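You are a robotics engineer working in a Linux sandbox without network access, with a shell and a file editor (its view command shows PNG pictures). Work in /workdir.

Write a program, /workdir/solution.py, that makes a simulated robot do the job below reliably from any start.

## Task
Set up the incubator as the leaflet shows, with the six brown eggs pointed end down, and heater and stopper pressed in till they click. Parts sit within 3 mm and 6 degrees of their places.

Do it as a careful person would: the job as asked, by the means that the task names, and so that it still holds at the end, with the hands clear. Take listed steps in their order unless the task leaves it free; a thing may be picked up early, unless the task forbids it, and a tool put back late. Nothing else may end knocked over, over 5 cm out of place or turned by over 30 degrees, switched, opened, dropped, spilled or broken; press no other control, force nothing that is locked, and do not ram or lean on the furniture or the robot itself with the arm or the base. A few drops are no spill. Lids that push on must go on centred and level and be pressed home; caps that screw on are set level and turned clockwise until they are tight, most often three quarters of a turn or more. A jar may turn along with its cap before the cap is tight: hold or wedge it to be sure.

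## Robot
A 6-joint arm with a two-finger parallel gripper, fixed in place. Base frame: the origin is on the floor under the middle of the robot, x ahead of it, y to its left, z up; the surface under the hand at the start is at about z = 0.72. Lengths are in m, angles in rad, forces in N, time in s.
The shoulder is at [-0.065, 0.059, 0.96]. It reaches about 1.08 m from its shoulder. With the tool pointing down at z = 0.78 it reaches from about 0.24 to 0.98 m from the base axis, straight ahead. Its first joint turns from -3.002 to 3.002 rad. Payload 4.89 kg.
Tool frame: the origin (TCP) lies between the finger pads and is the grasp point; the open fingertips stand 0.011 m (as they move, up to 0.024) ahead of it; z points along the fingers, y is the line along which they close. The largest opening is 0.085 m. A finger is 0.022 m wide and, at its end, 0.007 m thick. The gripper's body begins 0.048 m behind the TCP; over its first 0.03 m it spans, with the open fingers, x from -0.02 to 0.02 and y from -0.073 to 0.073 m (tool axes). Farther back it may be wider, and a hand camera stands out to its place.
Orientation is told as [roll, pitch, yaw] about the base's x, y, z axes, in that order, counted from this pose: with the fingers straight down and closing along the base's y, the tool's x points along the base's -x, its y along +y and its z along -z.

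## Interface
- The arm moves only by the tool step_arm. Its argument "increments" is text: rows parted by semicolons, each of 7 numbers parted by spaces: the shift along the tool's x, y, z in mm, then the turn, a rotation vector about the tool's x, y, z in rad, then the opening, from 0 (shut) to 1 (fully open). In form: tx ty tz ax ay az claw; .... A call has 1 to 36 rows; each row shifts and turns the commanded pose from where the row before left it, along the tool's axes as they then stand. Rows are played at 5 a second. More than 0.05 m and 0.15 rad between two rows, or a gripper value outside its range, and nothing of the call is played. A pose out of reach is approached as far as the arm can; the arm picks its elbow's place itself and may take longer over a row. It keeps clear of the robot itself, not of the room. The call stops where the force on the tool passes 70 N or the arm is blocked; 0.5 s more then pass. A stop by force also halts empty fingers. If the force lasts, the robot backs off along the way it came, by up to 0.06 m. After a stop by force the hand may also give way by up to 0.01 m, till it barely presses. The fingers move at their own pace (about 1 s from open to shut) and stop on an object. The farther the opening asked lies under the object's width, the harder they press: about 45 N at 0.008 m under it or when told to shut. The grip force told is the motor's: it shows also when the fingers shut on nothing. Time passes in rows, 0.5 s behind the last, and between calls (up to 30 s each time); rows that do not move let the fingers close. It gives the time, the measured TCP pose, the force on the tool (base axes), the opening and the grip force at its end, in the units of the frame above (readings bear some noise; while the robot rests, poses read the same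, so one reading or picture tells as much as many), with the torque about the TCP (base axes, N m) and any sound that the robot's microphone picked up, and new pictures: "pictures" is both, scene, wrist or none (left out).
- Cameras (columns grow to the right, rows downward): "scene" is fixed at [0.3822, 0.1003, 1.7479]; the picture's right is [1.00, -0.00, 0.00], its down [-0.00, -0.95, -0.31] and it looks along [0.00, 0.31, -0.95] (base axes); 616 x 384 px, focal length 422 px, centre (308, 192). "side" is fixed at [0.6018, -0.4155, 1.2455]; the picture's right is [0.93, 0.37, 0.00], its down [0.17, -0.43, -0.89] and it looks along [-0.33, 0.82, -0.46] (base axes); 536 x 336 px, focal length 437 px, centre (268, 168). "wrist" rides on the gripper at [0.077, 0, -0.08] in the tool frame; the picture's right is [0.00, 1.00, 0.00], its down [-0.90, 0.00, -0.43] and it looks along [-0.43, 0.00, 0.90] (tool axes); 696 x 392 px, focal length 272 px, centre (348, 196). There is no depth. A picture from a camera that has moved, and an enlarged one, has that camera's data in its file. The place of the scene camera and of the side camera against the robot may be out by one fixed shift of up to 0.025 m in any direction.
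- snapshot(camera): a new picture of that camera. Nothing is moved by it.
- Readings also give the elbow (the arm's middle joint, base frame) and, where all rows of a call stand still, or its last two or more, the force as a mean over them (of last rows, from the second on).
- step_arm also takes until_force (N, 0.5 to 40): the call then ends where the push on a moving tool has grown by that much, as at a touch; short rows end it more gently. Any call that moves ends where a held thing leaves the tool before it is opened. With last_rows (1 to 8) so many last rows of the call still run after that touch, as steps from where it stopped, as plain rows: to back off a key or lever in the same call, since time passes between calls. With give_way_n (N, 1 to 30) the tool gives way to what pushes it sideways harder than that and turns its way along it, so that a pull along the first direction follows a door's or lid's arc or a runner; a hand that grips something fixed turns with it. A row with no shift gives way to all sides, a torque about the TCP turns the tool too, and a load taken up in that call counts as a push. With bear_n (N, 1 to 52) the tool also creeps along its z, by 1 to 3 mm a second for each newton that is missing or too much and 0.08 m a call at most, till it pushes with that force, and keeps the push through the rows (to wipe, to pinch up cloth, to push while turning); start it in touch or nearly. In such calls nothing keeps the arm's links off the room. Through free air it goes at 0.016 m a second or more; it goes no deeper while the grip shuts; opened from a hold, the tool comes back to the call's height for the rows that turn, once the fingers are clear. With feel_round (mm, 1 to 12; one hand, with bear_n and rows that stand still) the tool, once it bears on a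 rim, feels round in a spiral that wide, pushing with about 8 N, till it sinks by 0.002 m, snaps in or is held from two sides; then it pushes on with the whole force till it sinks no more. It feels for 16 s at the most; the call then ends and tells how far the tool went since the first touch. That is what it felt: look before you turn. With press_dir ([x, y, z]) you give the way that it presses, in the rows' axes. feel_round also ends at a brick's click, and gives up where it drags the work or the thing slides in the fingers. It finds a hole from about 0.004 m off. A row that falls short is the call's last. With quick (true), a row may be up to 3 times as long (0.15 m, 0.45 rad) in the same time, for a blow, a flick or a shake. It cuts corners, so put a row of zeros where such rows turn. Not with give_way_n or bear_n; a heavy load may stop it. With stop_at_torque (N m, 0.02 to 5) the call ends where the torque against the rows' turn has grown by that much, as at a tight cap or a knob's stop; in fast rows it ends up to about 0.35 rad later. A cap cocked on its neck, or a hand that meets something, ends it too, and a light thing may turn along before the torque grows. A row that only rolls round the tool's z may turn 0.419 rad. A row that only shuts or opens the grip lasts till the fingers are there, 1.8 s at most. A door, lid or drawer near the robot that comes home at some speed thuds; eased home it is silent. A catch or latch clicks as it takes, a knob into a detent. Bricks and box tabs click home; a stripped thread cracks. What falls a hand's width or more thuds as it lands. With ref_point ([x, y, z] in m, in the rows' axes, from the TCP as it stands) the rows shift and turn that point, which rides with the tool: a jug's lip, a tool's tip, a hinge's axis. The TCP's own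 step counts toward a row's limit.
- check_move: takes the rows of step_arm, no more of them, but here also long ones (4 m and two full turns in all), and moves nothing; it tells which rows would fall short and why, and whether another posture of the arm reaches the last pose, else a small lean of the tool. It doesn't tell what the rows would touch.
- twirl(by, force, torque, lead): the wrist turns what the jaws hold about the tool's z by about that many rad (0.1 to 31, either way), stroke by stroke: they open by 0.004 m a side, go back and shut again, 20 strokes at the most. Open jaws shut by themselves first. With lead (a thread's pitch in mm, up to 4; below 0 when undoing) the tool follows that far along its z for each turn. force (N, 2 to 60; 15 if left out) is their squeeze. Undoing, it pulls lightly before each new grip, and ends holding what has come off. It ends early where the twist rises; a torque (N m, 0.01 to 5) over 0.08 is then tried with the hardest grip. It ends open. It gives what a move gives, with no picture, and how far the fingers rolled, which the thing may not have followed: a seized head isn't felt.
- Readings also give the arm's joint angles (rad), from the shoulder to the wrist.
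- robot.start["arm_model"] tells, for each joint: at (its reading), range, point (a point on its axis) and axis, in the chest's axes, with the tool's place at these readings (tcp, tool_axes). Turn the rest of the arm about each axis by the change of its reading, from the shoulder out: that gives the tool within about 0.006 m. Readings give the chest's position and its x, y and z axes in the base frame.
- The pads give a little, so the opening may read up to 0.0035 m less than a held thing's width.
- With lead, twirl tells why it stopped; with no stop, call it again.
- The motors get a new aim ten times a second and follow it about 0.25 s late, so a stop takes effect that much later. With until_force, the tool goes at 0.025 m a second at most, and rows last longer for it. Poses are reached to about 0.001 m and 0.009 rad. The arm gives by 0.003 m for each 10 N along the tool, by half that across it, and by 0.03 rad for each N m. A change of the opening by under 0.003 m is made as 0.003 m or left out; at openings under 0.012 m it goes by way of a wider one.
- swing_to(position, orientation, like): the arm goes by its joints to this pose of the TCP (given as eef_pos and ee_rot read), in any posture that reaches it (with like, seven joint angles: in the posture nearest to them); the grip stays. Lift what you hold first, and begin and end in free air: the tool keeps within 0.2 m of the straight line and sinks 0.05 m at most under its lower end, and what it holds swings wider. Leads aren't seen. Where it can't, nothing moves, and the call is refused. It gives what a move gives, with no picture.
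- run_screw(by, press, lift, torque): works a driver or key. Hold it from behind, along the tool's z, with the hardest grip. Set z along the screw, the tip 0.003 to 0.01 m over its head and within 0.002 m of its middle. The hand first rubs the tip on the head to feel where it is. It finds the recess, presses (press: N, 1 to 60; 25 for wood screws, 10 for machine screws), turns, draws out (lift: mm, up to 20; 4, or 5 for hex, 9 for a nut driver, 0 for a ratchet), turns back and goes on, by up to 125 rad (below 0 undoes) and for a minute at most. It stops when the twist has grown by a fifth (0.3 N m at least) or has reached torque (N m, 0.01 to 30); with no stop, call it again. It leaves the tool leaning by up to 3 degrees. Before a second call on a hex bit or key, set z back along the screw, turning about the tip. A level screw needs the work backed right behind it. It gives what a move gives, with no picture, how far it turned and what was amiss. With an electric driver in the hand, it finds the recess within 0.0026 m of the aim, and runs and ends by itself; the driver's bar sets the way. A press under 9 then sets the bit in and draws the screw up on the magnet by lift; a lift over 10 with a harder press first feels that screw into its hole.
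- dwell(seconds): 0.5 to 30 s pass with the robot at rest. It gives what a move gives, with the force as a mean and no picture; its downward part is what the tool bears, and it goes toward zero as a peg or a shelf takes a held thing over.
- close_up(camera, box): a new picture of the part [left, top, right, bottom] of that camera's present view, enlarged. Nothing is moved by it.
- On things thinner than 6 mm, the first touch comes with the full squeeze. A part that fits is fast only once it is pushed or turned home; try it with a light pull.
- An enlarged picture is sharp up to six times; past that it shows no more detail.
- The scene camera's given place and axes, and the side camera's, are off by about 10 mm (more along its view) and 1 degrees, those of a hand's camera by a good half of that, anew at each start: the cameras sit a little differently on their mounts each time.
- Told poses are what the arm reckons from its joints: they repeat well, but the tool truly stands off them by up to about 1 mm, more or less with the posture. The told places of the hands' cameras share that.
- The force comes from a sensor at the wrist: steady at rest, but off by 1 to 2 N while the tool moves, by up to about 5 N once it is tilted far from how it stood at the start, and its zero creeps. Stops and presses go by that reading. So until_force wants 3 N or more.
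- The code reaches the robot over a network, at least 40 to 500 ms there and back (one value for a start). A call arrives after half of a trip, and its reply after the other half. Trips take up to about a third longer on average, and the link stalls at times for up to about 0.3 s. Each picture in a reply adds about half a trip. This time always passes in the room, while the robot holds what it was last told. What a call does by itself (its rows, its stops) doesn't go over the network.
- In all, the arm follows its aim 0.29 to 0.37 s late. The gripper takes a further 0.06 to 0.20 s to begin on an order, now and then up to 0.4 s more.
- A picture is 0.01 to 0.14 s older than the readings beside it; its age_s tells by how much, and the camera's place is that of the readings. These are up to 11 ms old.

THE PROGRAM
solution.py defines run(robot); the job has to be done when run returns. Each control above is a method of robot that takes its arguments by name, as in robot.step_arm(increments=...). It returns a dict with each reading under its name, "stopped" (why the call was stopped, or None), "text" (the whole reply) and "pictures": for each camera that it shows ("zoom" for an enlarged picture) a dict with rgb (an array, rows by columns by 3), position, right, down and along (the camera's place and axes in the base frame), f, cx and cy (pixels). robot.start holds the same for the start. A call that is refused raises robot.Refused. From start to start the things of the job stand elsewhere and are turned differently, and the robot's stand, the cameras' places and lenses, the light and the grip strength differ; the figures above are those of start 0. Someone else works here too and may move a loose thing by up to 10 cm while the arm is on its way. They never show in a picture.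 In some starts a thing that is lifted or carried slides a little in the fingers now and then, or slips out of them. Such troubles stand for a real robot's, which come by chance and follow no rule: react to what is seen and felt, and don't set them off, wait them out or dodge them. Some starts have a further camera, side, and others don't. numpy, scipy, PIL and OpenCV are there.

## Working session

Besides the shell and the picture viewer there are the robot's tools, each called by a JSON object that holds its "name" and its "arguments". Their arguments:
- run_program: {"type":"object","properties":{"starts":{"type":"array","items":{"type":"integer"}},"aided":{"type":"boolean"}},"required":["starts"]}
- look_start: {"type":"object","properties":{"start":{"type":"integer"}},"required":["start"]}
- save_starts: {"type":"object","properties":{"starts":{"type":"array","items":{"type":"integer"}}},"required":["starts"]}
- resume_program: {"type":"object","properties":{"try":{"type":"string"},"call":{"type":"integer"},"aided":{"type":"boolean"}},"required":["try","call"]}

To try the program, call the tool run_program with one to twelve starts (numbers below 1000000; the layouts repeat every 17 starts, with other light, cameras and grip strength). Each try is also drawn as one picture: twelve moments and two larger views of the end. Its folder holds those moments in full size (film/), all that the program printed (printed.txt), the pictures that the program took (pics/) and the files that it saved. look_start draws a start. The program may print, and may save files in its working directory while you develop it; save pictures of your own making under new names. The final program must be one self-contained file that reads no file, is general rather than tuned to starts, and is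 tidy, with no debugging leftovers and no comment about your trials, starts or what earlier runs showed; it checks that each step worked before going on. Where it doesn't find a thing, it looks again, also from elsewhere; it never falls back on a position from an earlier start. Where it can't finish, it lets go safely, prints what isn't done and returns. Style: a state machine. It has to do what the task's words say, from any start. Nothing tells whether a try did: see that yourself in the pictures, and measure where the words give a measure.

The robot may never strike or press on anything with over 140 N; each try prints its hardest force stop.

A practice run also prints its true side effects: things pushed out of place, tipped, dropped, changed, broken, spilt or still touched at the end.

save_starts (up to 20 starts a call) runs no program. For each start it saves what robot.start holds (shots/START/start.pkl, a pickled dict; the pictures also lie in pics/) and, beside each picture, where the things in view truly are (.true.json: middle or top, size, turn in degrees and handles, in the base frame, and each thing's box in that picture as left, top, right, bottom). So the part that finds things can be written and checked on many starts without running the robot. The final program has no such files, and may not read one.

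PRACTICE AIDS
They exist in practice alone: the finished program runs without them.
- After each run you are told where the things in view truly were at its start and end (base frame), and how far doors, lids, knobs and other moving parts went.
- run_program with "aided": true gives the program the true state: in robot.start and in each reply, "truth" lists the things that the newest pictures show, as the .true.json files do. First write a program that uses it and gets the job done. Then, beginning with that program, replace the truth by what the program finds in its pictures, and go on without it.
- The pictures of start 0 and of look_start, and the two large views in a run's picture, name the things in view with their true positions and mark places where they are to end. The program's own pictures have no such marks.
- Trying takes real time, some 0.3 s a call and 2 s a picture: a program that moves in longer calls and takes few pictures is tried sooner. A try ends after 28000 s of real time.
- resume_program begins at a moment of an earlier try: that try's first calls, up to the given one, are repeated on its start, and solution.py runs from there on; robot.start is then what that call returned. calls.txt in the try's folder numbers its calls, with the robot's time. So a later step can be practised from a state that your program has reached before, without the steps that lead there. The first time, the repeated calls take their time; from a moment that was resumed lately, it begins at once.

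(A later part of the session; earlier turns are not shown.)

```bash
cd /workdir && cat src/5_search.py src/6_bench.py
```

```text
# -------------------------------------------------------------- finding parts by colour

def ramp(value, zero, one):
    return np.clip((value - zero) / (one - zero), 0, 1)


def shades(view):
    """Redness, blueness and brightness of each pixel, on a log scale."""
    red, green, blue = np.moveaxis(np.log(view.smooth + 4), 2, 0)
    return np.dstack([red - green, blue - green, green])


def tint(view, colour, wood):
    """How much each pixel is of a colour, from 0 to 1, judged against the bench's wood."""
    red, blue, light = np.moveaxis(shades(view) - np.float32(wood), 2, 0)
    yellow = ramp(-blue - 1.5 * red, 0.14, 0.24)
    bluish = ramp(blue - red, 0.7, 0.95)
    grey = ramp(blue - red, 0.1, 0.28) * (1 - bluish)
    wooden = np.float32(np.hypot(red, blue / 1.5) < 0.09)
    if colour == "pale":
        usual = cv2.GaussianBlur(light * wooden, (0, 0), 25) / (cv2.GaussianBlur(wooden, (0, 0), 25) + 1e-6)
        return NEUTRAL + wooden * np.clip(2.5 * (light - usual), -0.6, 0.6)
    return {"wood": wooden, "yellow": yellow, "blue": bluish, "grey": grey,
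            "brown": ramp(red, 0.06, 0.11) * ramp(-blue, 0.05, 0.11) * ramp(red, 0.38, 0.3) * (1 - yellow),
            "white": grey * ramp(light, -0.55, -0.25),
            "black": ramp(light, -0.45, -0.75) * (1 - bluish) * (1 - yellow)}[colour]


def silhouette(size, outlines):
    """The union of the convex hulls of some sets of pixels."""
    mask = np.zeros(size[::-1], np.uint8)
    for pixels in outlines:
        cv2.fillConvexPoly(mask, cv2.convexHull(np.rint(8 * np.clip(pixels, -3000, 3000)).astype(np.int32)), 1, shift=3)
    return mask


def grown(mask, pixels):
    size = 2 * int(round(pixels)) + 1
    return cv2.dilate(mask, cv2.getStructuringElement(cv2.MORPH_ELLIPSE, (size, size)))


def cover(view, bodies):
    """Which pixels of a view these bodies take up."""
    hulls = [apply(at, hull) for solid, at in bodies for hull in solid.hulls]
    ahead = [hull[(hull - view.eye) @ view.camera[:3, 2] > 5] for hull in hulls]
    return silhouette(view.size, [view.project(hull) for hull in ahead if len(hull)])


NEUTRAL = 0.25
FAINTEST_MATCH = 0.2


class Chart:
    """Views laid onto level planes over a patch of the bench, to find parts by their footprints."""
    PITCH = 1.5

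    def __init__(self, views, frame, xs, ys, wood):
        self.views, self.frame, self.wood = views, frame, wood
        self.grid = np.stack(np.meshgrid(np.arange(*xs, self.PITCH), np.arange(*ys, self.PITCH), [0]), -1)[:, :, 0]
        self.free = [1 - grown(cover(view, view.hand), 4) for view in views]
        self.tints = {}

    def claim(self, thing, margin=2.5):
        """Leave out of further searches what this thing covers."""
        for view, free in zip(self.views, self.free):
            free &= 1 - grown(cover(view, [thing.body]), margin * min(4, view.scale(thing.middle)))

    def layer(self, colour, level):
        if colour not in self.tints:
            self.tints[colour] = [tint(view, colour, self.wood) for view in self.views]
        points = apply(self.frame @ shift(z=level), self.grid)
        total, weights = 1e-3 * NEUTRAL, 1e-3
        for view, free, image in zip(self.views, self.free, self.tints[colour]):
            pixels = view.project(points)
            weight = view.shows(pixels) * view.sample(free, pixels) * unit(view.eye - points)[..., 2] ** 12
            total, weights = total + weight * view.sample(image, pixels), weights + weight
        return np.float32(total / weights)

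    def stencil(self, part, rest):
        """Weights that add up a footprint's inner border and take off its surroundings."""
        hulls = [apply(rest, hull)[:, :2] / self.PITCH for hull in part.solid.hulls]
        border = np.clip(part.solid.radius / 5, 5, 14) / self.PITCH
        half = int(np.abs(np.vstack(hulls)).max() + border + 2)
        mask = silhouette((2 * half + 1,) * 2, [hull + half for hull in hulls])
        inside, around = mask & grown(1 - mask, part.border / self.PITCH), grown(mask, border) - mask
        return np.float32(inside / inside.sum() - around / around.sum())

    def scores(self, part, rest):
        """For each cell, how well the resting part fits there, and its pose about that cell."""
        middle = apply(rest, part.solid.middle)
        layer = self.layer(part.colour, part.level or middle[2]) - NEUTRAL
        span = (-30, 30) if part is LEAFLET else (0, 360 if tilt(rest) > 20 else 180 if part.period == 180 else 1)
        headings = np.arange(*span, np.clip(350 / part.solid.radius, 3, 15))
        poses = np.array([turn(z=heading) @ shift(-middle[0], -middle[1]) @ rest for heading in headings])
        best, which = np.full(layer.shape, -1, np.float32), np.zeros(layer.shape, int)
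        for index, at in enumerate(poses):
            score = cv2.filter2D(layer, -1, self.stencil(part, at), borderType=cv2.BORDER_CONSTANT)
            which[score > best] = index
            best = np.maximum(best, score)
        return best, lambda cell: self.frame @ pose(self.grid[cell]) @ poses[which[cell]]

    def candidates(self, part, allowed=True):
        """Likely spots, the best first: a score, and a guess for each way that the part may rest."""
        maps = [self.scores(part, rest) for rest in part.rests]
        top = np.max([scores for scores, _ in maps], axis=0) * allowed
        while top.max() > FAINTEST_MATCH:
            distance = norm(self.grid - self.grid.reshape(-1, 3)[top.argmax()], axis=2)
            cells = [np.unravel_index((scores - (distance > 6)).argmax(), top.shape) for scores, _ in maps]
            yield top.max(), [guess(cell) for cell, (_, guess) in zip(cells, maps)]
            top[distance < part.solid.radius] = 0


def needle_bearing(view, dial):
    """The heading of the needle on a thermometer that stands at this pose."""
    spots = np.stack(np.meshgrid(*[np.arange(-11, 11.1, 0.2)] * 2, [72.0]), -1).reshape(-1, 3)
    spots = apply(dial, spots[norm(spots[:, :2], axis=1) < 11])
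    green = view.sample(view.smooth, view.project(spots)[None])[0, :, 1]
    dark = spots[green < 0.7 * np.median(green), :2] - apply(dial, 72 * UP)[:2]
    if len(dark) < 30:
        return None
    line = np.linalg.svd(dark - dark.mean(0), full_matrices=False)[2][0]
    return bearing(line * np.sign(line @ dark.mean(0)))


# ----------------------------------------------------------------- what stands where

TABLE_HEIGHT = 720.0
USUAL_WOOD = (0.16, -0.39, 5.0)
WORK_AREA = ((-560, 430), (-300, 370))      # round the incubator base, in its own axes
SEARCH_ORDER = (LEAFLET, CARRIER, DOME, HOOP, HEATER, POT, STOPPER, EGG, THERMOMETER, BOARD, STAND, SHAFT)


class Bench:
    """The table and the things on it."""

    def __init__(self, base):
        self.base = Thing(BASE, base, seated=True)
        self.things = [self.base]
        self.frame = pose(place(base)) @ turn(z=yaw(base))
        self.wood = USUAL_WOOD
        self.outline = None

    def of_kind(self, part, seated):
        return [thing for thing in self.things if thing.part is part and thing.seated == seated]

    def host(self, step):
        return self.of_kind(step.host, seated=True)[0]

    def free_seats(self, step):
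        """The free seats, in the host's frame, that keep the host best in balance."""
        taken = [apply(inv(self.host(step).at), place(thing.at)) for thing in self.of_kind(step.part, seated=True)]
        free = [seat for seat in step.seats if all(norm(place(seat) - spot) > 15 for spot in taken)]
        imbalances = [norm(sum(taken, place(seat))[:2]) for seat in free]
        return [seat for seat, imbalance in zip(free, imbalances) if imbalance < min(imbalances) + 20]

    def bodies(self, *but):
        return [thing.body for thing in self.things if thing not in but]

    def gaps(self, points, *but):
        """How far the points stay from the table and from each thing near them."""
        gaps = [points[:, 2].min() - self.frame[2, 3]]
        for solid, at in self.bodies(*but):
            local = (points - place(at)) @ at[:3, :3]
            near = local[((local - solid.middle) ** 2).sum(1) < (solid.radius + 40) ** 2]
            if len(near):
                gaps.append(solid.distance(near).min())
        return np.array(gaps)

    def room(self, points, *but):
        """How far each point lies from the nearest thing."""
        return np.min([solid.distance(apply(inv(at), points)) for solid, at in self.bodies(*but)], axis=0)

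    def inset(self, point):
        """How far a point lies inside the table's edge."""
        return cv2.pointPolygonTest(self.outline, tuple(map(float, apply(inv(self.frame), point)[:2])), True)

    def carry_along(self, host, at):
        """Give a thing a new pose, along with all that sits in it."""
        change, host.at = at @ inv(host.at), at
        for thing in self.things:
            if thing.host is host:
                self.carry_along(thing, change @ thing.at)

    def track(self, thing, view, *but):
        """Bring a seated thing's pose up to date; tell whether the view shows that it has gone."""
        belief, reach = (ROCKING, 6) if thing.part is CARRIER else (STANDING_STILL, 4)
        others = self.bodies(thing, *but)
        fit = fit_edges(thing.part, thing.at, [view], belief, reach, others)
        fit = best_of([fit, fit_edges(thing.part, fit.at, [view], belief, reach / 2, others)])
        if fit.seen > 0.2 and fit.support > GOOD_SUPPORT:
            self.carry_along(thing, fit.at)
        return fit.seen > 0.25 and fit.support < 0.35

    def learn_table(self, views):
        """Take the wood's colour and the table's outline from views all over it."""
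        chart = Chart(views, self.frame, *WORK_AREA, self.wood)
        points = apply(self.frame, chart.grid[::4, ::4].reshape(-1, 3))
        seen = np.vstack([view.sample(shades(view), view.project(points)[None])[0][view.shows(view.project(points))]
                          for view in views])
        for tolerance in (0.2, 0.08):
            self.wood = np.median(seen[norm((seen - self.wood)[:, :2], axis=1) < tolerance], axis=0)
        wooden = Chart(views, self.frame, *WORK_AREA, self.wood).layer("wood", 0) > 0.6
        _, labels, stats, _ = cv2.connectedComponentsWithStats(
            cv2.morphologyEx(np.uint8(wooden), cv2.MORPH_OPEN, np.ones((3, 3), np.uint8)))
        top = labels == 1 + stats[1:, cv2.CC_STAT_AREA].argmax()
        self.outline = cv2.convexHull(np.float32(chart.grid[top][:, :2]))

    def take_stock(self, views, held=None):
        """Find afresh all that is neither seated nor held."""
        self.things = [thing for thing in self.things if thing.seated or thing is held]
        chart = Chart(views, self.frame, *WORK_AREA, self.wood)
        corners = (self.outline[:, 0] - chart.grid[0, 0, :2]) / Chart.PITCH
        on_table = grown(silhouette(chart.grid.shape[1::-1], [corners]), 25 / Chart.PITCH)
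        for thing in self.things:
            if thing is not held:
                chart.claim(thing)
        for part in SEARCH_ORDER:
            wanted = part.count - sum(thing.part is part for thing in self.things)
            for thing in self._search(chart, part, wanted, on_table, held):
                self.things.append(thing)
                if part.colour != "pale":
                    chart.claim(thing)

    def _search(self, chart, part, wanted, allowed, held):
        finds = []
        for score, guesses in islice(chart.candidates(part, allowed), wanted + 3 if wanted else 0):
            starts = [start for guess in guesses for start in variants(part, guess)]
            fit = settle(part, starts, chart.views, 8, self.bodies(held), guesses[:part is HEATER])
            if fit.support > FAIR_SUPPORT or score > 0.6:
                finds.append((score + fit.support, Thing(part, fit.at if fit.support > FAIR_SUPPORT else guesses[0])))
        things = []
        for _, thing in sorted(finds, key=lambda find: -find[0]):
            if all(norm(thing.middle - other.middle) > 0.9 * part.solid.radius for other in things):
                things.append(thing)
        return things[:wanted]

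    def chart_round(self, view, point, half):
        return Chart([view], self.frame @ pose(apply(inv(self.frame), point) * (1, 1, 0)),
                     (-half, half), (-half, half), self.wood)

    def shows_stranger(self, view, point):
        """Whether something that is not accounted for stands near this point."""
        chart = self.chart_round(view, point, 75)
        for thing in self.things:
            if thing.part.colour != "pale":
                chart.claim(thing, margin=6)
        strange = np.max([chart.layer(colour, 15) for colour in ("yellow", "blue", "brown", "white")], axis=0) > 0.7
        strange = cv2.morphologyEx(np.uint8(strange), cv2.MORPH_OPEN, np.ones((7, 7), np.uint8))
        return sum(self.inset(spot) > 10 for spot in apply(chart.frame, chart.grid[strange > 0])) > 60

    def identify(self, thing, whole, close):
        """Fit a loose thing to a picture from above and its close-up, in each way that it may rest."""
        part = thing.part
        guesses = [rested(part, thing.at)]
        if len(part.rests) > 1:
            chart = self.chart_round(whole, thing.middle, part.solid.radius + 30)
            near = norm(chart.grid, axis=2) < 15
            guesses += [guess for _, found in islice(chart.candidates(part, near), 1) for guess in found]
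        starts = [start for guess in guesses for start in variants(part, guess)]
        return settle(part, starts, [close], 9, self.bodies(thing), [thing.at])

    def measure(self, thing, views):
        """Refine the pose of a thing that is known well."""
        return settle(thing.part, [rested(thing.part, thing.at)], views, 5, self.bodies(thing), [thing.at])
```

```bash
cd /workdir && cat src/7_planner.py
```

```text
# ---------------------------------------------------------------------------- planning

STAND_OFF = 45.0            # from where the fingers go in to a part, and how far they draw back
HOVER = 35.0                # how far above its entry a part is looked at in the fingers
STEEPEST_TOOL = 62.0
LEAST_GAP = 0.7
TRAVEL_GAP = 24.0


@dataclass(frozen=True, eq=False)
class Hold:
    """A grip on a part, with the tool's pose in the part's frame and the opening before and after."""
    grip: Grip
    side: float
    lean: float
    opening: int

    @property
    def tool(self):
        return self.grip.tool(self.side, self.lean)


class Load:
    """A part in the fingers, with its pose in the tool's frame."""

    def __init__(self, part, hold, held):
        self.part, self.insertions = part, 0
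        pivot = pose(apply(held, (0, 0, hold.grip.height)))
        self.held = pivot @ swing((held @ hold.tool)[:3, 1], np.eye(3)[1]) @ inv(pivot) @ held

    def follow(self, view, tool):
        """Follow the part in a view of it; tell how far it has slid.

        One view tells little of depth, so the part is taken to have sunk straight down
        between the pads unless it has clearly done more than that.
        """
        at, corners = tool @ self.held, self.part.solid.corners
        across = unit(np.cross(tool[:3, 1], UP))
        axes = np.c_[across, tool[:3, 1], np.cross(across, tool[:3, 1])]
        sunk, free = (best_of(fit_edges(self.part, at, [view], leeway(*spreads, axes), reach) for reach in (2, 5, 10))
                      for spreads in (((0.01, 1, 5), (0.02, 0.02, 0.02)), ((3, 1, 5), (0.02, 6, 0.02))))
        apart = np.abs((apply(free.at, corners) - apply(sunk.at, corners)) @ across).max()
        fit = free if apart > 2 and free.support > sunk.support + 0.08 else sunk
        if fit.support < FAIR_SUPPORT:
            return 0.0
        self.held = inv(tool) @ fit.at
        return norm(apply(fit.at, corners) - apply(at, corners), axis=1).max()


def backed(tool, distance=STAND_OFF):
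    return tool @ shift(z=-distance)


def raised(at, height):
    return shift(z=height) @ at


class Planner:
    """Chooses holds, turns in the seat and routes that the arm can take and that keep clear of things."""
    BALL = unit(np.array(list(product((-1, 0, 1), repeat=3)), float)) * 62

    def __init__(self, arm, bench):
        self.arm, self.bench = arm, bench
        self.barred = []            # tool poses that have failed for the part in work

    def is_barred(self, tool):
        return any(norm(place(tool) - place(other)) < 8 and norm(turn_vector(inv(tool) @ other)) < 12
                   for other in self.barred)

    def hand_points(self, tool, opening):
        joints, _ = self.arm.posture(tool)
        return np.vstack([apply(tool, gripper_skin(round(opening))), (joints[:, None] + self.BALL).reshape(-1, 3)])

    def effort(self, tool, *nearby):
        """What it costs the arm to take this pose; it has to reach the nearby ones as well."""
        lean, twist = self.arm.lean_and_twist(tool)
        strain = max(self.arm.posture(each)[1] for each in (tool, *nearby))
        if strain > 1 or norm(lean) > STEEPEST_TOOL:
            return np.inf
        return (norm(lean) / 25) ** 2 + 8 * strain ** 2 + ((twist - self.arm.heading(place(tool))) / 90) ** 2

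    def crowding(self, tools, opening, *but):
        """What it costs to have the hand near things at these poses."""
        gaps = self.bench.gaps(np.vstack([self.hand_points(tool, opening) for tool in tools]), *but)
        return np.inf if gaps.min() < LEAST_GAP else (np.maximum(12 / (gaps + 1) - 0.9, 0) ** 2).sum()

    def holds(self, thing):
        """All holds on a thing that the arm can take, each with its effort."""
        up = thing.at[2, :3]
        level_side = bearing(up) if tilt(thing.at) > 3 else 0.0
        for rank, grip in enumerate(thing.part.grips):
            for side, lean in product(grip.sides or level_side + np.arange(0, 360, 15), grip.leans):
                tool = thing.at @ grip.tool(side, lean)
                if abs(tool[2, 1]) < sin(20) and tool[2, 2] < -cos(STEEPEST_TOOL):
                    effort = self.effort(tool, backed(tool), raised(tool, 60)) + 0.7 * rank + (lean < -15) * 3
                    for margin, cost in ((7, 0), (4, 1.5)):
                        yield effort + cost, Hold(grip, side, lean, round(grip.width + 2 * margin))

    def best_hold(self, thing, onward):
        """The best hold on a thing; onward tells what it costs to put the thing down from a hold."""
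        best, lowest, costs = None, np.inf, {}
        for effort, hold in sorted(self.holds(thing), key=lambda option: option[0]):
            if effort >= lowest:
                break
            tool, kind = thing.at @ hold.tool, (hold.grip, hold.lean)
            if self.is_barred(tool):
                continue
            if kind not in costs:
                costs[kind] = onward(hold)
            cost = effort + costs[kind]
            if cost < lowest:
                cost += self.crowding([tool, backed(tool, 15), backed(tool, 30)], hold.opening, thing)
            if cost < lowest and thing.part.solid.distance(apply(hold.tool, gripper_skin(hold.opening))).min() > 1:
                best, lowest = hold, cost
        return best

    def hold_for_seat(self, thing, step):
        return self.best_hold(thing, lambda hold: self.best_seat(thing, inv(hold.tool), hold.grip, step)[0])

    def hold_for_turning(self, thing, step):
        """A hold in which a thing can be laid down so that a hold for its seat is to be had."""
        return self.best_hold(
            thing, lambda hold: np.inf if self.spare_place(thing, inv(hold.tool), hold.grip, step) is None else 0)

    def spare_spots(self, thing):
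        """Free spots on the table, the handiest first."""
        spots = apply(self.bench.frame, [(x, y, 0) for x in range(*WORK_AREA[0], 20) for y in range(*WORK_AREA[1], 20)])
        room = np.minimum(self.bench.room(spots + 15 * UP, thing), [self.bench.inset(spot) for spot in spots])
        room = room - thing.part.solid.radius
        merit = np.minimum(room, 35) - 0.01 * norm(spots - thing.middle, axis=1) - ((norm(spots[:, :2], axis=1) - 620) / 55) ** 2
        merit[room < 3] = -np.inf
        while merit.max() > -np.inf:
            yield spots[merit.argmax()]
            merit[norm(spots - spots[merit.argmax()], axis=1) < 80] = -np.inf

    def spare_place(self, thing, held, grip, step=None):
        """Where to lay a held thing down; with a step, so that it can go from there to its seat."""
        part, options = thing.part, []
        level = 90 - bearing(held[1, :3])
        for (rank, spot), rest, heading, twist in product(
                enumerate(islice(self.spare_spots(thing), 3)), part.rests, range(0, 360, 30), (level, level + 180)):
            middle = apply(rest, part.solid.middle)
            at = pose(spot) @ turn(z=heading) @ shift(-middle[0], -middle[1]) @ rest @ turn(z=twist)
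            tool = at @ inv(held)
            options.append((self.effort(tool, backed(tool), raised(tool, 60)) + 2 * rank, at))
        was = thing.at
        try:
            for effort, thing.at in sorted(options, key=lambda option: option[0])[:24]:
                tool = thing.at @ inv(held)
                if (effort + self.crowding([tool, backed(tool, 20)], grip.width + 8, thing) < np.inf
                        and (step is None or self.hold_for_seat(thing, step))):
                    return thing.at
            return None
        finally:
            thing.at = was

    def best_seat(self, thing, held, grip, step):
        """The cost of the best seat for a thing that lies so in the tool's frame, and that seat in its host."""
        options = []
        for seat, twist in product(self.bench.free_seats(step), range(0, 360, int(thing.part.period) or 15)):
            tool = self.bench.host(step).at @ seat @ turn(z=twist) @ inv(held)
            if not self.is_barred(tool):
                effort = self.effort(tool, backed(tool), raised(tool, step.depth + HOVER))
                options.append((effort, seat @ turn(z=twist), raised(tool, step.short)))
        best, lowest = None, np.inf
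        for effort, seat, tool in sorted(options, key=lambda option: option[0]):
            if effort >= lowest:
                break
            cost = effort + self.crowding([tool, backed(tool, 20), raised(tool, 20)], grip.width + 8, thing)
            if cost < lowest:
                best, lowest = seat, cost
        return lowest, best

    def lowest_release(self, thing, goal, held, opening):
        """How far above its seat a thing has to stay for the hand to keep clear."""
        for height in np.arange(0, 30, 0.5):
            tool = raised(goal @ inv(held), height)
            if self.bench.gaps(self.hand_points(tool, opening), thing).min() > LEAST_GAP:
                return height
        return np.inf

    def from_above(self, point, opening, thing):
        """The best upright pose of the tool with its fingertips at a point on a thing."""
        tools = [pose(point + tip_length(opening) * UP) @ turn(z=heading) @ DOWN for heading in range(0, 360, 15)]
        return min(tools, key=lambda tool: self.effort(tool) + self.crowding([tool], opening, thing))

    def gap(self, tool, opening, thing=None, held=None):
        points = self.hand_points(tool, opening)
        if thing is not None:
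            points = np.vstack([points, apply(tool @ held, thing.part.solid.corners)])
        return self.bench.gaps(points, thing).min()

    def within_reach(self, tool, opening):
        """The nearest pose that is easy for the arm and well clear of things."""
        for _ in range(40):
            outward = unit((place(tool) - self.arm.shoulder) * (1, 1, 0))
            if self.arm.posture(tool)[1] > 0.8:
                tool = pose(outward * (-10 if norm(place(tool)[:2]) > 600 else 10)) @ tool
            elif self.gap(tool, opening) < TRAVEL_GAP:
                tool = raised(tool, 10)
            else:
                break
        return tool

    def route(self, start, goal, opening, thing=None, held=None):
        """Stops on the lowest way from start to goal that passes over all things."""
        def rise(tool):
            return next((height for height in range(0, 300, 10)
                         if self.gap(raised(tool, height), opening, thing, held) > TRAVEL_GAP), 0)

        lift, drop = rise(start), rise(goal)
        lowest = max(min(start[2, 3] + lift, goal[2, 3] + drop), self.safe_level(start, goal, thing, held))
        for level in np.arange(lowest, lowest + 300, 15):
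            first, last = raised(start, max(lift, level - start[2, 3])), raised(goal, max(drop, level - goal[2, 3]))
            if all(self.gap(tool, opening, thing, held) >= TRAVEL_GAP for tool in self.arm.line(first, last, 30, 20)):
                break
        return [first, last, goal]

    def safe_level(self, start, goal, thing, held):
        """The TCP's height over loose things near the way, which somebody may have pushed into it."""
        way = segment(place(start), place(goal), 12, 0)[:, :2]
        if norm(way[0] - way[-1]) < 60:
            return 0.0
        tops = [apply(other.at, other.part.solid.corners)[:, 2].max() for other in self.bench.things
                if other.part.grips and not other.seated and other is not thing
                and norm(way - other.middle[:2], axis=1).min() < other.part.solid.radius + 140]
        below = 25.0 if thing is None else start[2, 3] - apply(start @ held, thing.part.solid.corners)[:, 2].min()
        return max(tops, default=0.0) + below + 10
```

```bash
cd /workdir && cat src/8_job.py; cat dev/hook.py
```

```text
# ------------------------------------------------------------------- the state machine

class State(Enum):
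    FIND_BASE = auto()
    CALIBRATE = auto()
    SURVEY = auto()
    CHOOSE = auto()
    INSPECT = auto()
    GRASP = auto()
    SET_ASIDE = auto()
    CARRY = auto()
    INSERT = auto()
    RELEASE = auto()
    VERIFY = auto()
    PRESS = auto()
    TURN_DIAL = auto()
    RECOVER = auto()
    FINISH = auto()
    DONE = auto()


class Trouble(Exception):
    """A move did not go as planned."""


class GiveUp(Exception):
    """The job cannot be finished."""


MOST_TRIES = 8
NUDGES = ((0, 0), (0, 1.2), (0, -1.2), (1, 0), (-1, 0), (0, 2.4), (0, -2.4))     # along and across the grip


class Job:
    """One method for each state; each returns the state that follows."""

    def __init__(self, robot):
        self.robot = robot
        self.hand = Hand(robot)
        self.eye = Eye(robot, self.hand)
        self.bench = self.planner = None
        self.tries = Counter()
        self.step = self.thing = self.hold = self.load = self.seat = self.top_view = None
        self.stock_is_fresh = False

    def run(self):
        state = State.FIND_BASE
        while state is not State.DONE:
            try:
                state = getattr(self, state.name.lower())()
            except (Trouble, self.robot.Refused) as trouble:
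                print(f"{state.name.lower()}: {trouble}")
                self.count("troubles", 40)
                state = State.RECOVER

    def count(self, what, most):
        """Count a try and return how many went before it."""
        self.tries[what] += 1
        if self.tries[what] > most:
            raise GiveUp(f"too many tries ({what})")
        return self.tries[what] - 1

    # moving

    def go(self, *stops, **options):
        motion = self.hand.move(*stops, **options)
        if motion is not Motion.ARRIVED:
            raise Trouble(f"a move ended early ({motion.name.lower()})")

    def travel(self, goal):
        carried = (self.thing, self.load.held) if self.load else ()
        self.go(*self.planner.route(self.hand.aim, goal, max(self.hand.asked, self.hand.opening), *carried))

    def look_from(self, point, distance, heading=None, slant=0.0, lean=0.0):
        heading = self.hand.arm.heading(point) if heading is None else heading
        if not self.load:
            self.hand.asked = FULL_OPENING
        self.travel(self.planner.within_reach(self.eye.looking_at(point, distance, heading, slant, lean), FULL_OPENING))

    def look_down_on(self, thing):
        distance = 170 + thing.part.solid.radius
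        self.look_from(thing.middle, distance, slant=np.degrees(thing.part.solid.radius / distance) - 7)

    def close_up(self, part, at, margin=10.0):
        corners = apply(at, part.solid.corners)
        return self.eye.close_up(np.vstack([corners + offset for offset in margin * np.vstack([np.eye(3), -np.eye(3)])]))

    def holding(self):
        return self.hand.squeeze > 2 and abs(self.hand.opening - self.hold.grip.width + 1) < 4

    # finding the way about

    def find_base(self):
        """Take the likeliest yellow ring in the cameras' views, go there and make sure of it."""
        attempt = self.count("base", 6)
        if attempt:
            heading = self.hand.arm.heading(place(self.hand.pose)) + (35 if attempt % 4 in (1, 0) else -35) * attempt
            self.go(self.eye.looking_at(np.array([550 * cos(heading), 550 * sin(heading), TABLE_HEIGHT]), 430, heading))
        scene = self.robot.snapshot(camera="scene")["pictures"]["scene"]
        table = shift(z=TABLE_HEIGHT)
        finds = [find for view in (View(scene, told_frame(scene)), self.eye.snapshot())
                 for find in islice(Chart([view], table, (-300, 1050), (-800, 1000), USUAL_WOOD).candidates(BASE), 1)]
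        if not finds:
            return State.FIND_BASE
        self.set_base(max(finds, key=lambda find: find[0])[1][0])
        self.look_from(self.bench.base.middle, 330)
        view = self.eye.snapshot()
        chart = Chart([view], self.bench.frame, (-250, 250), (-250, 250), USUAL_WOOD)
        for _, guesses in islice(chart.candidates(BASE), 2):
            fit = best_of(fit_edges(BASE, start, [view], leeway((15, 15, 15), (0.5, 0.5, 5)), 12)
                          for start in variants(BASE, guesses[0]))
            fit = best_of([fit, fit_edges(BASE, fit.at, [view], leeway((15, 15, 15), (0.5, 0.5, 5)), 6)])
            if fit.support > FAIR_SUPPORT:
                self.set_base(pose((*place(fit.at)[:2], TABLE_HEIGHT)) @ turn(z=yaw(fit.at)))
                return State.CALIBRATE
        return State.FIND_BASE

    def set_base(self, at):
        self.bench = Bench(at)
        self.planner = Planner(self.hand.arm, self.bench)

    def calibrate(self):
        """Measure the base and the camera's true mount together, from four sides."""
        guess = self.bench.base.at
        middle, views = apply(guess, (0, -15, 30)), []
        for swivel, slant, lean in ((0, 12, 0), (0, 38, 22), (70, -8, -18), (-70, -8, -18)):
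            self.look_from(middle, 300, self.hand.arm.heading(middle) + swivel, slant, lean)
            views.append(self.close_up(BASE, guess))
        fits = []
        for along in (0, -7, 7, -14, 14):
            fit = Fit(guess, mount=self.eye.mount @ shift(z=along))
            for reach in (28, 3):
                fit = fit_edges(BASE, fit.at, views, leeway((20, 20, 8), (0.2, 0.2, 10)), reach, mount=fit.mount)
            fits.append(fit)
        fit = best_of(fits)
        if fit.support < 0.75:
            return State.FIND_BASE
        self.eye.mount = fit.mount
        self.set_base(fit.at)
        return State.SURVEY

    def survey(self):
        """Look over the whole table, each time from other places, and take stock."""
        across = (-50, 10, -100)[self.count("surveys", 25) % 3]
        spots = [apply(self.bench.frame, (along, across, 0)) for along in (170, -30, -230, -430)]
        views = []
        for spot in sorted(spots, key=lambda spot: norm(spot - min(spots[0], spots[-1], key=self.distance))):
            self.look_from(spot, 360, yaw(self.bench.frame))
            views.append(self.eye.snapshot())
        if self.bench.outline is None:
            self.bench.learn_table(views)
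        self.bench.take_stock(views, self.thing if self.load else None)
        self.stock_is_fresh = True
        return State.CARRY if self.load else State.CHOOSE

    def distance(self, point):
        return norm(point - place(self.hand.pose))

    def choose(self):
        """The leaflet's first step that is not done, and a loose part for it."""
        self.step = next((step for step in STEPS if len(self.bench.of_kind(step.part, True)) < step.part.count), None)
        if self.step is None:
            return State.FINISH
        part = self.step.part
        self.count(f"{part.name} {len(self.bench.of_kind(part, True)) + 1}", MOST_TRIES)
        loose = self.bench.of_kind(part, seated=False)
        if not loose:
            return State.SURVEY
        self.thing = min(loose, key=lambda thing: (self.tries[thing], tilt(thing.at) < 45, self.distance(thing.middle)))
        self.tries[self.thing] += 1
        return State.INSPECT

    # taking a part

    def inspect(self):
        """Measure the part from above and choose how to take it."""
        thing, part = self.thing, self.thing.part
        self.look_down_on(thing)
        whole = self.eye.snapshot()
        if not self.stock_is_fresh and self.bench.shows_stranger(whole, thing.middle):
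            print(f"something has changed near the {part.name}")
            return State.SURVEY
        self.top_view = self.close_up(part, thing.at, margin=14)
        fit = self.bench.identify(thing, whole, self.top_view)
        if fit.support < GOOD_SUPPORT:
            print(f"the {part.name} is not where it was")
            return State.SURVEY
        thing.at = fit.at
        self.hold = self.planner.hold_for_seat(thing, self.step) or self.planner.hold_for_turning(thing, self.step)
        if self.hold is None:
            print(f"found no way to take the {part.name}")
            self.planner.barred = []
            return State.SURVEY
        return State.GRASP

    def grasp(self):
        """Go near, look once more, go in, close the fingers and lift."""
        thing, hold, hand, name = self.thing, self.hold, self.hand, self.thing.part.name
        tool = thing.at @ hold.tool
        if not hand.can_reach(backed(tool), tool, raised(tool, 50)):
            self.planner.barred.append(tool)
            self.count("refused poses", 60)
            return State.INSPECT
        hand.asked = hold.opening
        self.travel(backed(tool))
        near_view = self.close_up(thing.part, thing.at)
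        fit = self.bench.measure(thing, [self.top_view, near_view])
        if fit_edges(thing.part, fit.at, [near_view], RESTING, 2, self.bench.bodies(thing)).support < GOOD_SUPPORT:
            print(f"the {name} is not where it was")
            return State.SURVEY
        thing.at = fit.at
        tool = thing.at @ hold.tool
        if hand.move(tool, step=3.5, until_force=5) is not Motion.ARRIVED:
            self.planner.barred.append(tool)
            raise Trouble(f"the fingers met something at the {name}")
        hand.centre(tool)
        hand.grip(hold.grip.width - hold.grip.squeeze)
        self.stock_is_fresh = False
        if not self.holding():
            raise Trouble(f"the fingers did not close on the {name}")
        self.load, hand.sounds = Load(thing.part, hold, inv(hand.pose) @ thing.at), []
        self.go(raised(hand.aim, 30), step=5)
        return State.CARRY

    def check_load(self):
        """Make sure that the part is still in the fingers; tell whether it has slid in them."""
        if not self.holding():
            raise Trouble(f"the {self.thing.part.name} has slipped out")
        view = self.close_up(self.thing.part, self.hand.pose @ self.load.held, margin=8)
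        slide = self.load.follow(view, self.hand.pose)
        if slide > 2:
            print(f"the {self.thing.part.name} has slid {slide:.0f} mm in the fingers")
        return slide > 4

    def lower(self, tool, heights, force):
        """Lower the tool through some heights above a pose, till it touches; tell the height reached."""
        lag = pose(place(self.hand.aim) - place(self.hand.pose))
        motion = self.hand.follow([raised(lag @ tool, height) for height in heights], until_force=force)
        if motion in (Motion.LOST, Motion.SHORT):
            raise Trouble(f"a move ended early ({motion.name.lower()})")
        return self.hand.pose[2, 3] - tool[2, 3]

    def let_go(self):
        hand = self.hand
        self.thing.at, self.load = hand.pose @ self.load.held, None
        hand.grip(self.hold.grip.width + 8)
        self.go(backed(hand.aim), step=8)

    def set_aside(self):
        """Lay the part down on the table, to take it up anew."""
        thing, grip = self.thing, self.hold.grip
        self.check_load()
        at = self.planner.spare_place(thing, self.load.held, grip, self.step)
        at = self.planner.spare_place(thing, self.load.held, grip) if at is None else at
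        if at is None:
            raise GiveUp(f"no room to lay the {thing.part.name} down")
        tool = at @ inv(self.load.held)
        self.travel(raised(tool, 15))
        self.lower(tool, np.arange(13, -10, -1.0), 4)
        self.let_go()
        return State.CHOOSE

    # setting it in

    @property
    def goal(self):
        return self.bench.host(self.step).at @ self.seat

    def carry(self):
        """Choose a seat and take the part over it."""
        step, held = self.step, self.load.held
        _, self.seat = self.planner.best_seat(self.thing, held, self.hold.grip, step)
        if self.seat is None:
            return State.SET_ASIDE
        tool = self.goal @ inv(held)
        if not self.hand.can_reach(raised(tool, step.depth + HOVER), tool):
            self.planner.barred.append(tool)
            return State.CARRY
        self.travel(raised(tool, step.depth + HOVER))
        return State.INSERT

    def track_host(self):
        """Look where the base and the part's host stand as seen from here."""
        view = self.eye.snapshot()
        if self.load:
            view.hand.append((self.thing.part.solid, self.hand.pose @ self.load.held))
        if self.bench.track(self.bench.base, view, self.thing):
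            raise Trouble("the base is not where it was")
        if self.step.host not in (BASE, SHAFT):
            self.bench.track(self.bench.host(self.step), view, self.thing)

    def insert(self):
        """Line the part up with its seat by sight and lower it in by touch."""
        step, hand, load = self.step, self.hand, self.load
        if self.check_load():
            self.count("slides", 60)
            return State.CARRY
        if load.insertions == len(NUDGES):
            print(f"the {step.part.name} does not go in")
            return State.SET_ASIDE
        self.track_host()
        goal = pose(apply(turn(z=bearing(hand.pose[:3, 1])), (*NUDGES[load.insertions], 0))) @ self.goal
        load.insertions += 1
        tool = goal @ inv(load.held)
        stop = self.planner.lowest_release(self.thing, goal, load.held, self.hold.grip.width + 8)
        hand.centre(raised(tool, step.depth + 4), place(load.held))
        end = stop or -1.0
        heights = [*np.arange(step.depth + 3, max(end, step.depth - 4), -1.0), *np.arange(step.depth - 4, end + 3, -3.0)]
        height = self.lower(tool, heights + list(np.arange(heights[-1] - 1, end - 0.1, -1.0)), 7)
        if height < stop + 2.5 + step.clicks:
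            return State.RELEASE
        self.go(raised(tool, step.depth + 8), raised(tool, step.depth + HOVER), step=6)
        return State.INSERT

    def release(self):
        self.let_go()
        return State.VERIFY

    def verify(self):
        """See from two places that the part sits in its seat."""
        thing, part, step = self.thing, self.thing.part, self.step
        views = [self.close_up(part, self.goal)]
        self.look_down_on(thing)
        self.track_host()
        self.top_view = self.close_up(part, self.goal)
        fit = settle(part, [self.goal], views + [self.top_view], 5, self.bench.bodies(thing), [thing.at])
        if fit.support < GOOD_SUPPORT:
            print(f"the {part.name} is not to be seen in its seat")
            return State.SURVEY
        thing.at = fit.at
        error = inv(self.goal) @ fit.at
        off = norm(apply(error, part.solid.middle) - part.solid.middle)
        print(f"{part.name} sits {place(error).round(1)} off, tilt {tilt(error):.1f} yaw {yaw(error):.1f}, support {fit.support:.2f}")
        if off > 2.7 + step.clicks or tilt(error) > 5 or (part.period and abs(yaw(error)) > 5.5):
            print(f"the {part.name} sits badly")
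            return State.CHOOSE
        if step.clicks and not self.has_clicked():
            return State.PRESS
        thing.seated, thing.host, self.planner.barred = True, self.bench.host(step), []
        return State.TURN_DIAL if part is THERMOMETER else State.CHOOSE

    def has_clicked(self):
        """Whether the part in work was heard to snap in, and not to pop out again."""
        return [sound for sound in self.hand.sounds if sound != "thud"][-1:] in (["snap"], ["click"])

    def press(self):
        """Press the part down with the shut fingertips, harder and harder, till it clicks."""
        hand, thing = self.hand, self.thing
        self.count(f"presses on the {thing.part.name}", 5)
        tool = self.planner.from_above(apply(thing.at, thing.part.solid.corners[:, 2].max() * UP), 0, thing)
        hand.grip(0)
        self.travel(raised(tool, 10))
        hand.centre(raised(tool, 5))
        self.lower(tool, np.arange(4, -5, -1.0), 4)
        for force in (12, 20, 28, 36, 44, 52):
            hand.bear(force)
            if self.has_clicked():
                break
        self.go(raised(tool, 5), step=3)
        self.go(backed(tool))
        return State.VERIFY

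    def turn_dial(self):
        """Turn the thermometer in its hole till its dial stands as in the leaflet."""
        hand, thing = self.hand, self.thing
        needle = needle_bearing(self.top_view, thing.at)
        angle = 0.0 if needle is None else wrap(yaw(self.bench.base.at) + NEEDLE_BEARING - needle)
        if abs(angle) < 3 or self.count("turns of the dial", 99) > 3:
            return State.CHOOSE
        width, point = thing.part.grips[0].width, apply(thing.at, 61 * UP)
        first, last = (pose(point + tip_length(width) * UP) @ turn(z=hand.arm.heading(point) + twist) @ DOWN
                       for twist in (-angle / 2, angle / 2))
        hand.asked = width + 12
        self.travel(backed(first, 25))
        if hand.move(first, step=3.5, until_force=5) is not Motion.ARRIVED:
            raise Trouble("the fingers met something at the thermometer")
        hand.centre(first)
        hand.grip(width - 3)
        self.go(pose(place(hand.aim) - place(first)) @ last)
        hand.grip(width + 12)
        self.go(backed(hand.aim), step=8)
        thing.seated, thing.host = False, None
        return State.VERIFY

    def recover(self):
        """Get clear, with the part if it is still held, and look round."""
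        hand = self.hand
        if self.load and self.holding():
            hand.move(raised(hand.aim, 60), step=8)
        else:
            self.load = None
            hand.grip(max(hand.opening + 8, self.hold.opening if self.hold else 0))
            hand.move(backed(hand.aim), step=8)
        return State.SURVEY

    def finish(self):
        self.look_from(self.bench.base.middle, 380, slant=20)
        self.eye.snapshot()
        return State.DONE


def run(robot):
    try:
        Job(robot).run()
    except GiveUp as reason:
        print("gave up:", reason)


# ---- dev only
import pickle as _pk, time as _tm, traceback as _tb
np.set_printoptions(precision=2,suppress=True,linewidth=200)
_LOG=[]; _VIEWS={}; _CUR={'state':'','t':0,'n':0,'truth':{}}
def _say(*a):
    open('log.txt','a').write(' '.join(str(x) for x in a)+'\n')
def _vkey(v):
    if not hasattr(v,'_k'):
        v._k=len(_VIEWS); _VIEWS[v._k]=dict(png=cv2.imencode('.png',v.rgb.astype(np.uint8))[1],f=v.focal,cx=v.centre[0]+.5,cy=v.centre[1]+.5,frame=v.frame)
    _VIEWS[v._k].update(camera=v.camera,hand=[(s.rings,s.blocks,a) for s,a in v.hand]); return v._k
_depth=[0]
def _wrapfit(fn,name):
    def g(part,guess,views,*a,**k):
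        _depth[0]+=1
        leeway,reach,others=(a+((),))[:3] if name=='fit' else (None,)+(a+((),))[:2]
        try: f=fn(part,guess,views,*a,**k)
        finally: _depth[0]-=1
        if _depth[0]==0:
            g0=guess[0] if isinstance(guess,list) else guess
            _LOG.append(dict(state=_CUR['state'],part=part.name,guess=guess,views=[_vkey(v) for v in views],leeway=leeway,reach=reach,others=[(s.rings,s.blocks,a) for s,a in others],at=f.at,support=f.support,n=_CUR['n']))
            if _CUR['state'] not in('survey','find_base','calibrate'):
                _say(f'   fit#{len(_LOG)-1} {part.name} sup {f.support:.2f} seen {f.seen:.2f} at',apply(f.at,part.solid.middle),'moved',apply(f.at,part.solid.middle)-apply(g0,part.solid.middle),f'tilt {tilt(f.at):.1f} turned',turn_vector(f.at@inv(g0)))
        return f
    return g
fit_edges=_wrapfit(fit_edges,"fit"); settle=_wrapfit(settle,"settle")
_follow=Load.follow
def _f(self,view,tool):
    h0=self.held; _depth[0]+=1; seen=[]; g=globals(); bo=g['best_of']
    def spy(x):
        r=bo(x); seen.append(r); return r
    g['best_of']=spy
    try: r=_follow(self,view,tool)
    finally: g['best_of']=bo; _depth[0]-=1
    _LOG.append(dict(state='load',part=self.part.name,guess=tool@h0,views=[_vkey(view)],leeway=None,reach=0,others=[],at=tool@self.held,support=0,n=_CUR['n'],tool=tool))
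    m=self.part.solid.middle
    _say(f'   load#{len(_LOG)-1}',*[f'[{f.support:.2f} {apply(inv(tool)@f.at,m)-apply(h0,m)} {turn_vector(inv(tool)@f.at@inv(h0))[1]:.1f}]' for f in seen],f'slide {r:.1f}')
    return r
Load.follow=_f
class _Spy:
    def __init__(s,r): s._r=r; s.start=r.start; s.Refused=r.Refused
    def __getattr__(s,name):
        def call(**k):
            r=getattr(s._r,name)(**k); _CUR['n']+=1
            if 'time' in r: _CUR['t']=r['time']
            if r.get('truth'): _CUR['truth']=r['truth']
            if name!='step_arm' and r.get('heard'): _say('   heard',name,r['heard'])
            if name=='step_arm':
                odd=[l for l in r['text'].split('\n') if not l.startswith(('time','eef_pos','ee_rot','force:','wrist_torque','gripper_width','finger_force','joint angles','elbow','chest','mean force','joints allow'))]
                opts={a:b for a,b in k.items() if a!='increments'}
                if r['stopped'] or opts or any(w in r['text'] for w in('heard','reach')): _say(f"   call{_CUR['n']} t{r['time']:.0f}",opts,'pos',1000*np.array(r['eef_pos']),'F',r['force'],f"w{1000*r['gripper_width']:.1f}/{r['finger_force']:.0f}",'|'.join(odd).replace('the force on the tool changed by as much as was asked; the commanded pose now lies on the row\'s line, as far along as the tool got','F')[:400])
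            return r
        return call
def _states():
    for st in State:
        n=st.name.lower()
        if hasattr(Job,n):
            def mk(fn,n):
                def g(self):
                    _CUR['state']=n; _say(f"{n.upper()} call{_CUR['n']} t{_CUR['t']:.0f}",self.thing.part.name if self.thing else '',f'w{self.hand.opening:.1f}/{self.hand.squeeze:.0f}',(f'lean{self.hold.lean} o{self.hold.opening} g{self.hold.grip.width}/{self.hold.grip.depth}' if n=='grasp' else ''))
                    return fn(self)
                return g
            setattr(Job,n,mk(getattr(Job,n),n))
_states(); _run=run; _print=print
def print(*a): _print(*a); _say('  >>',*a)
def run(robot):
    try: _run(_Spy(robot))
    except Exception: print(_tb.format_exc())
    finally:
        if _CUR['truth']: print('TRUTH',[(t['name'].split()[-1],t.get('tilt')) for t in _CUR['truth']])
        _pk.dump((_LOG,_VIEWS),open('fits.pkl','wb'))
```

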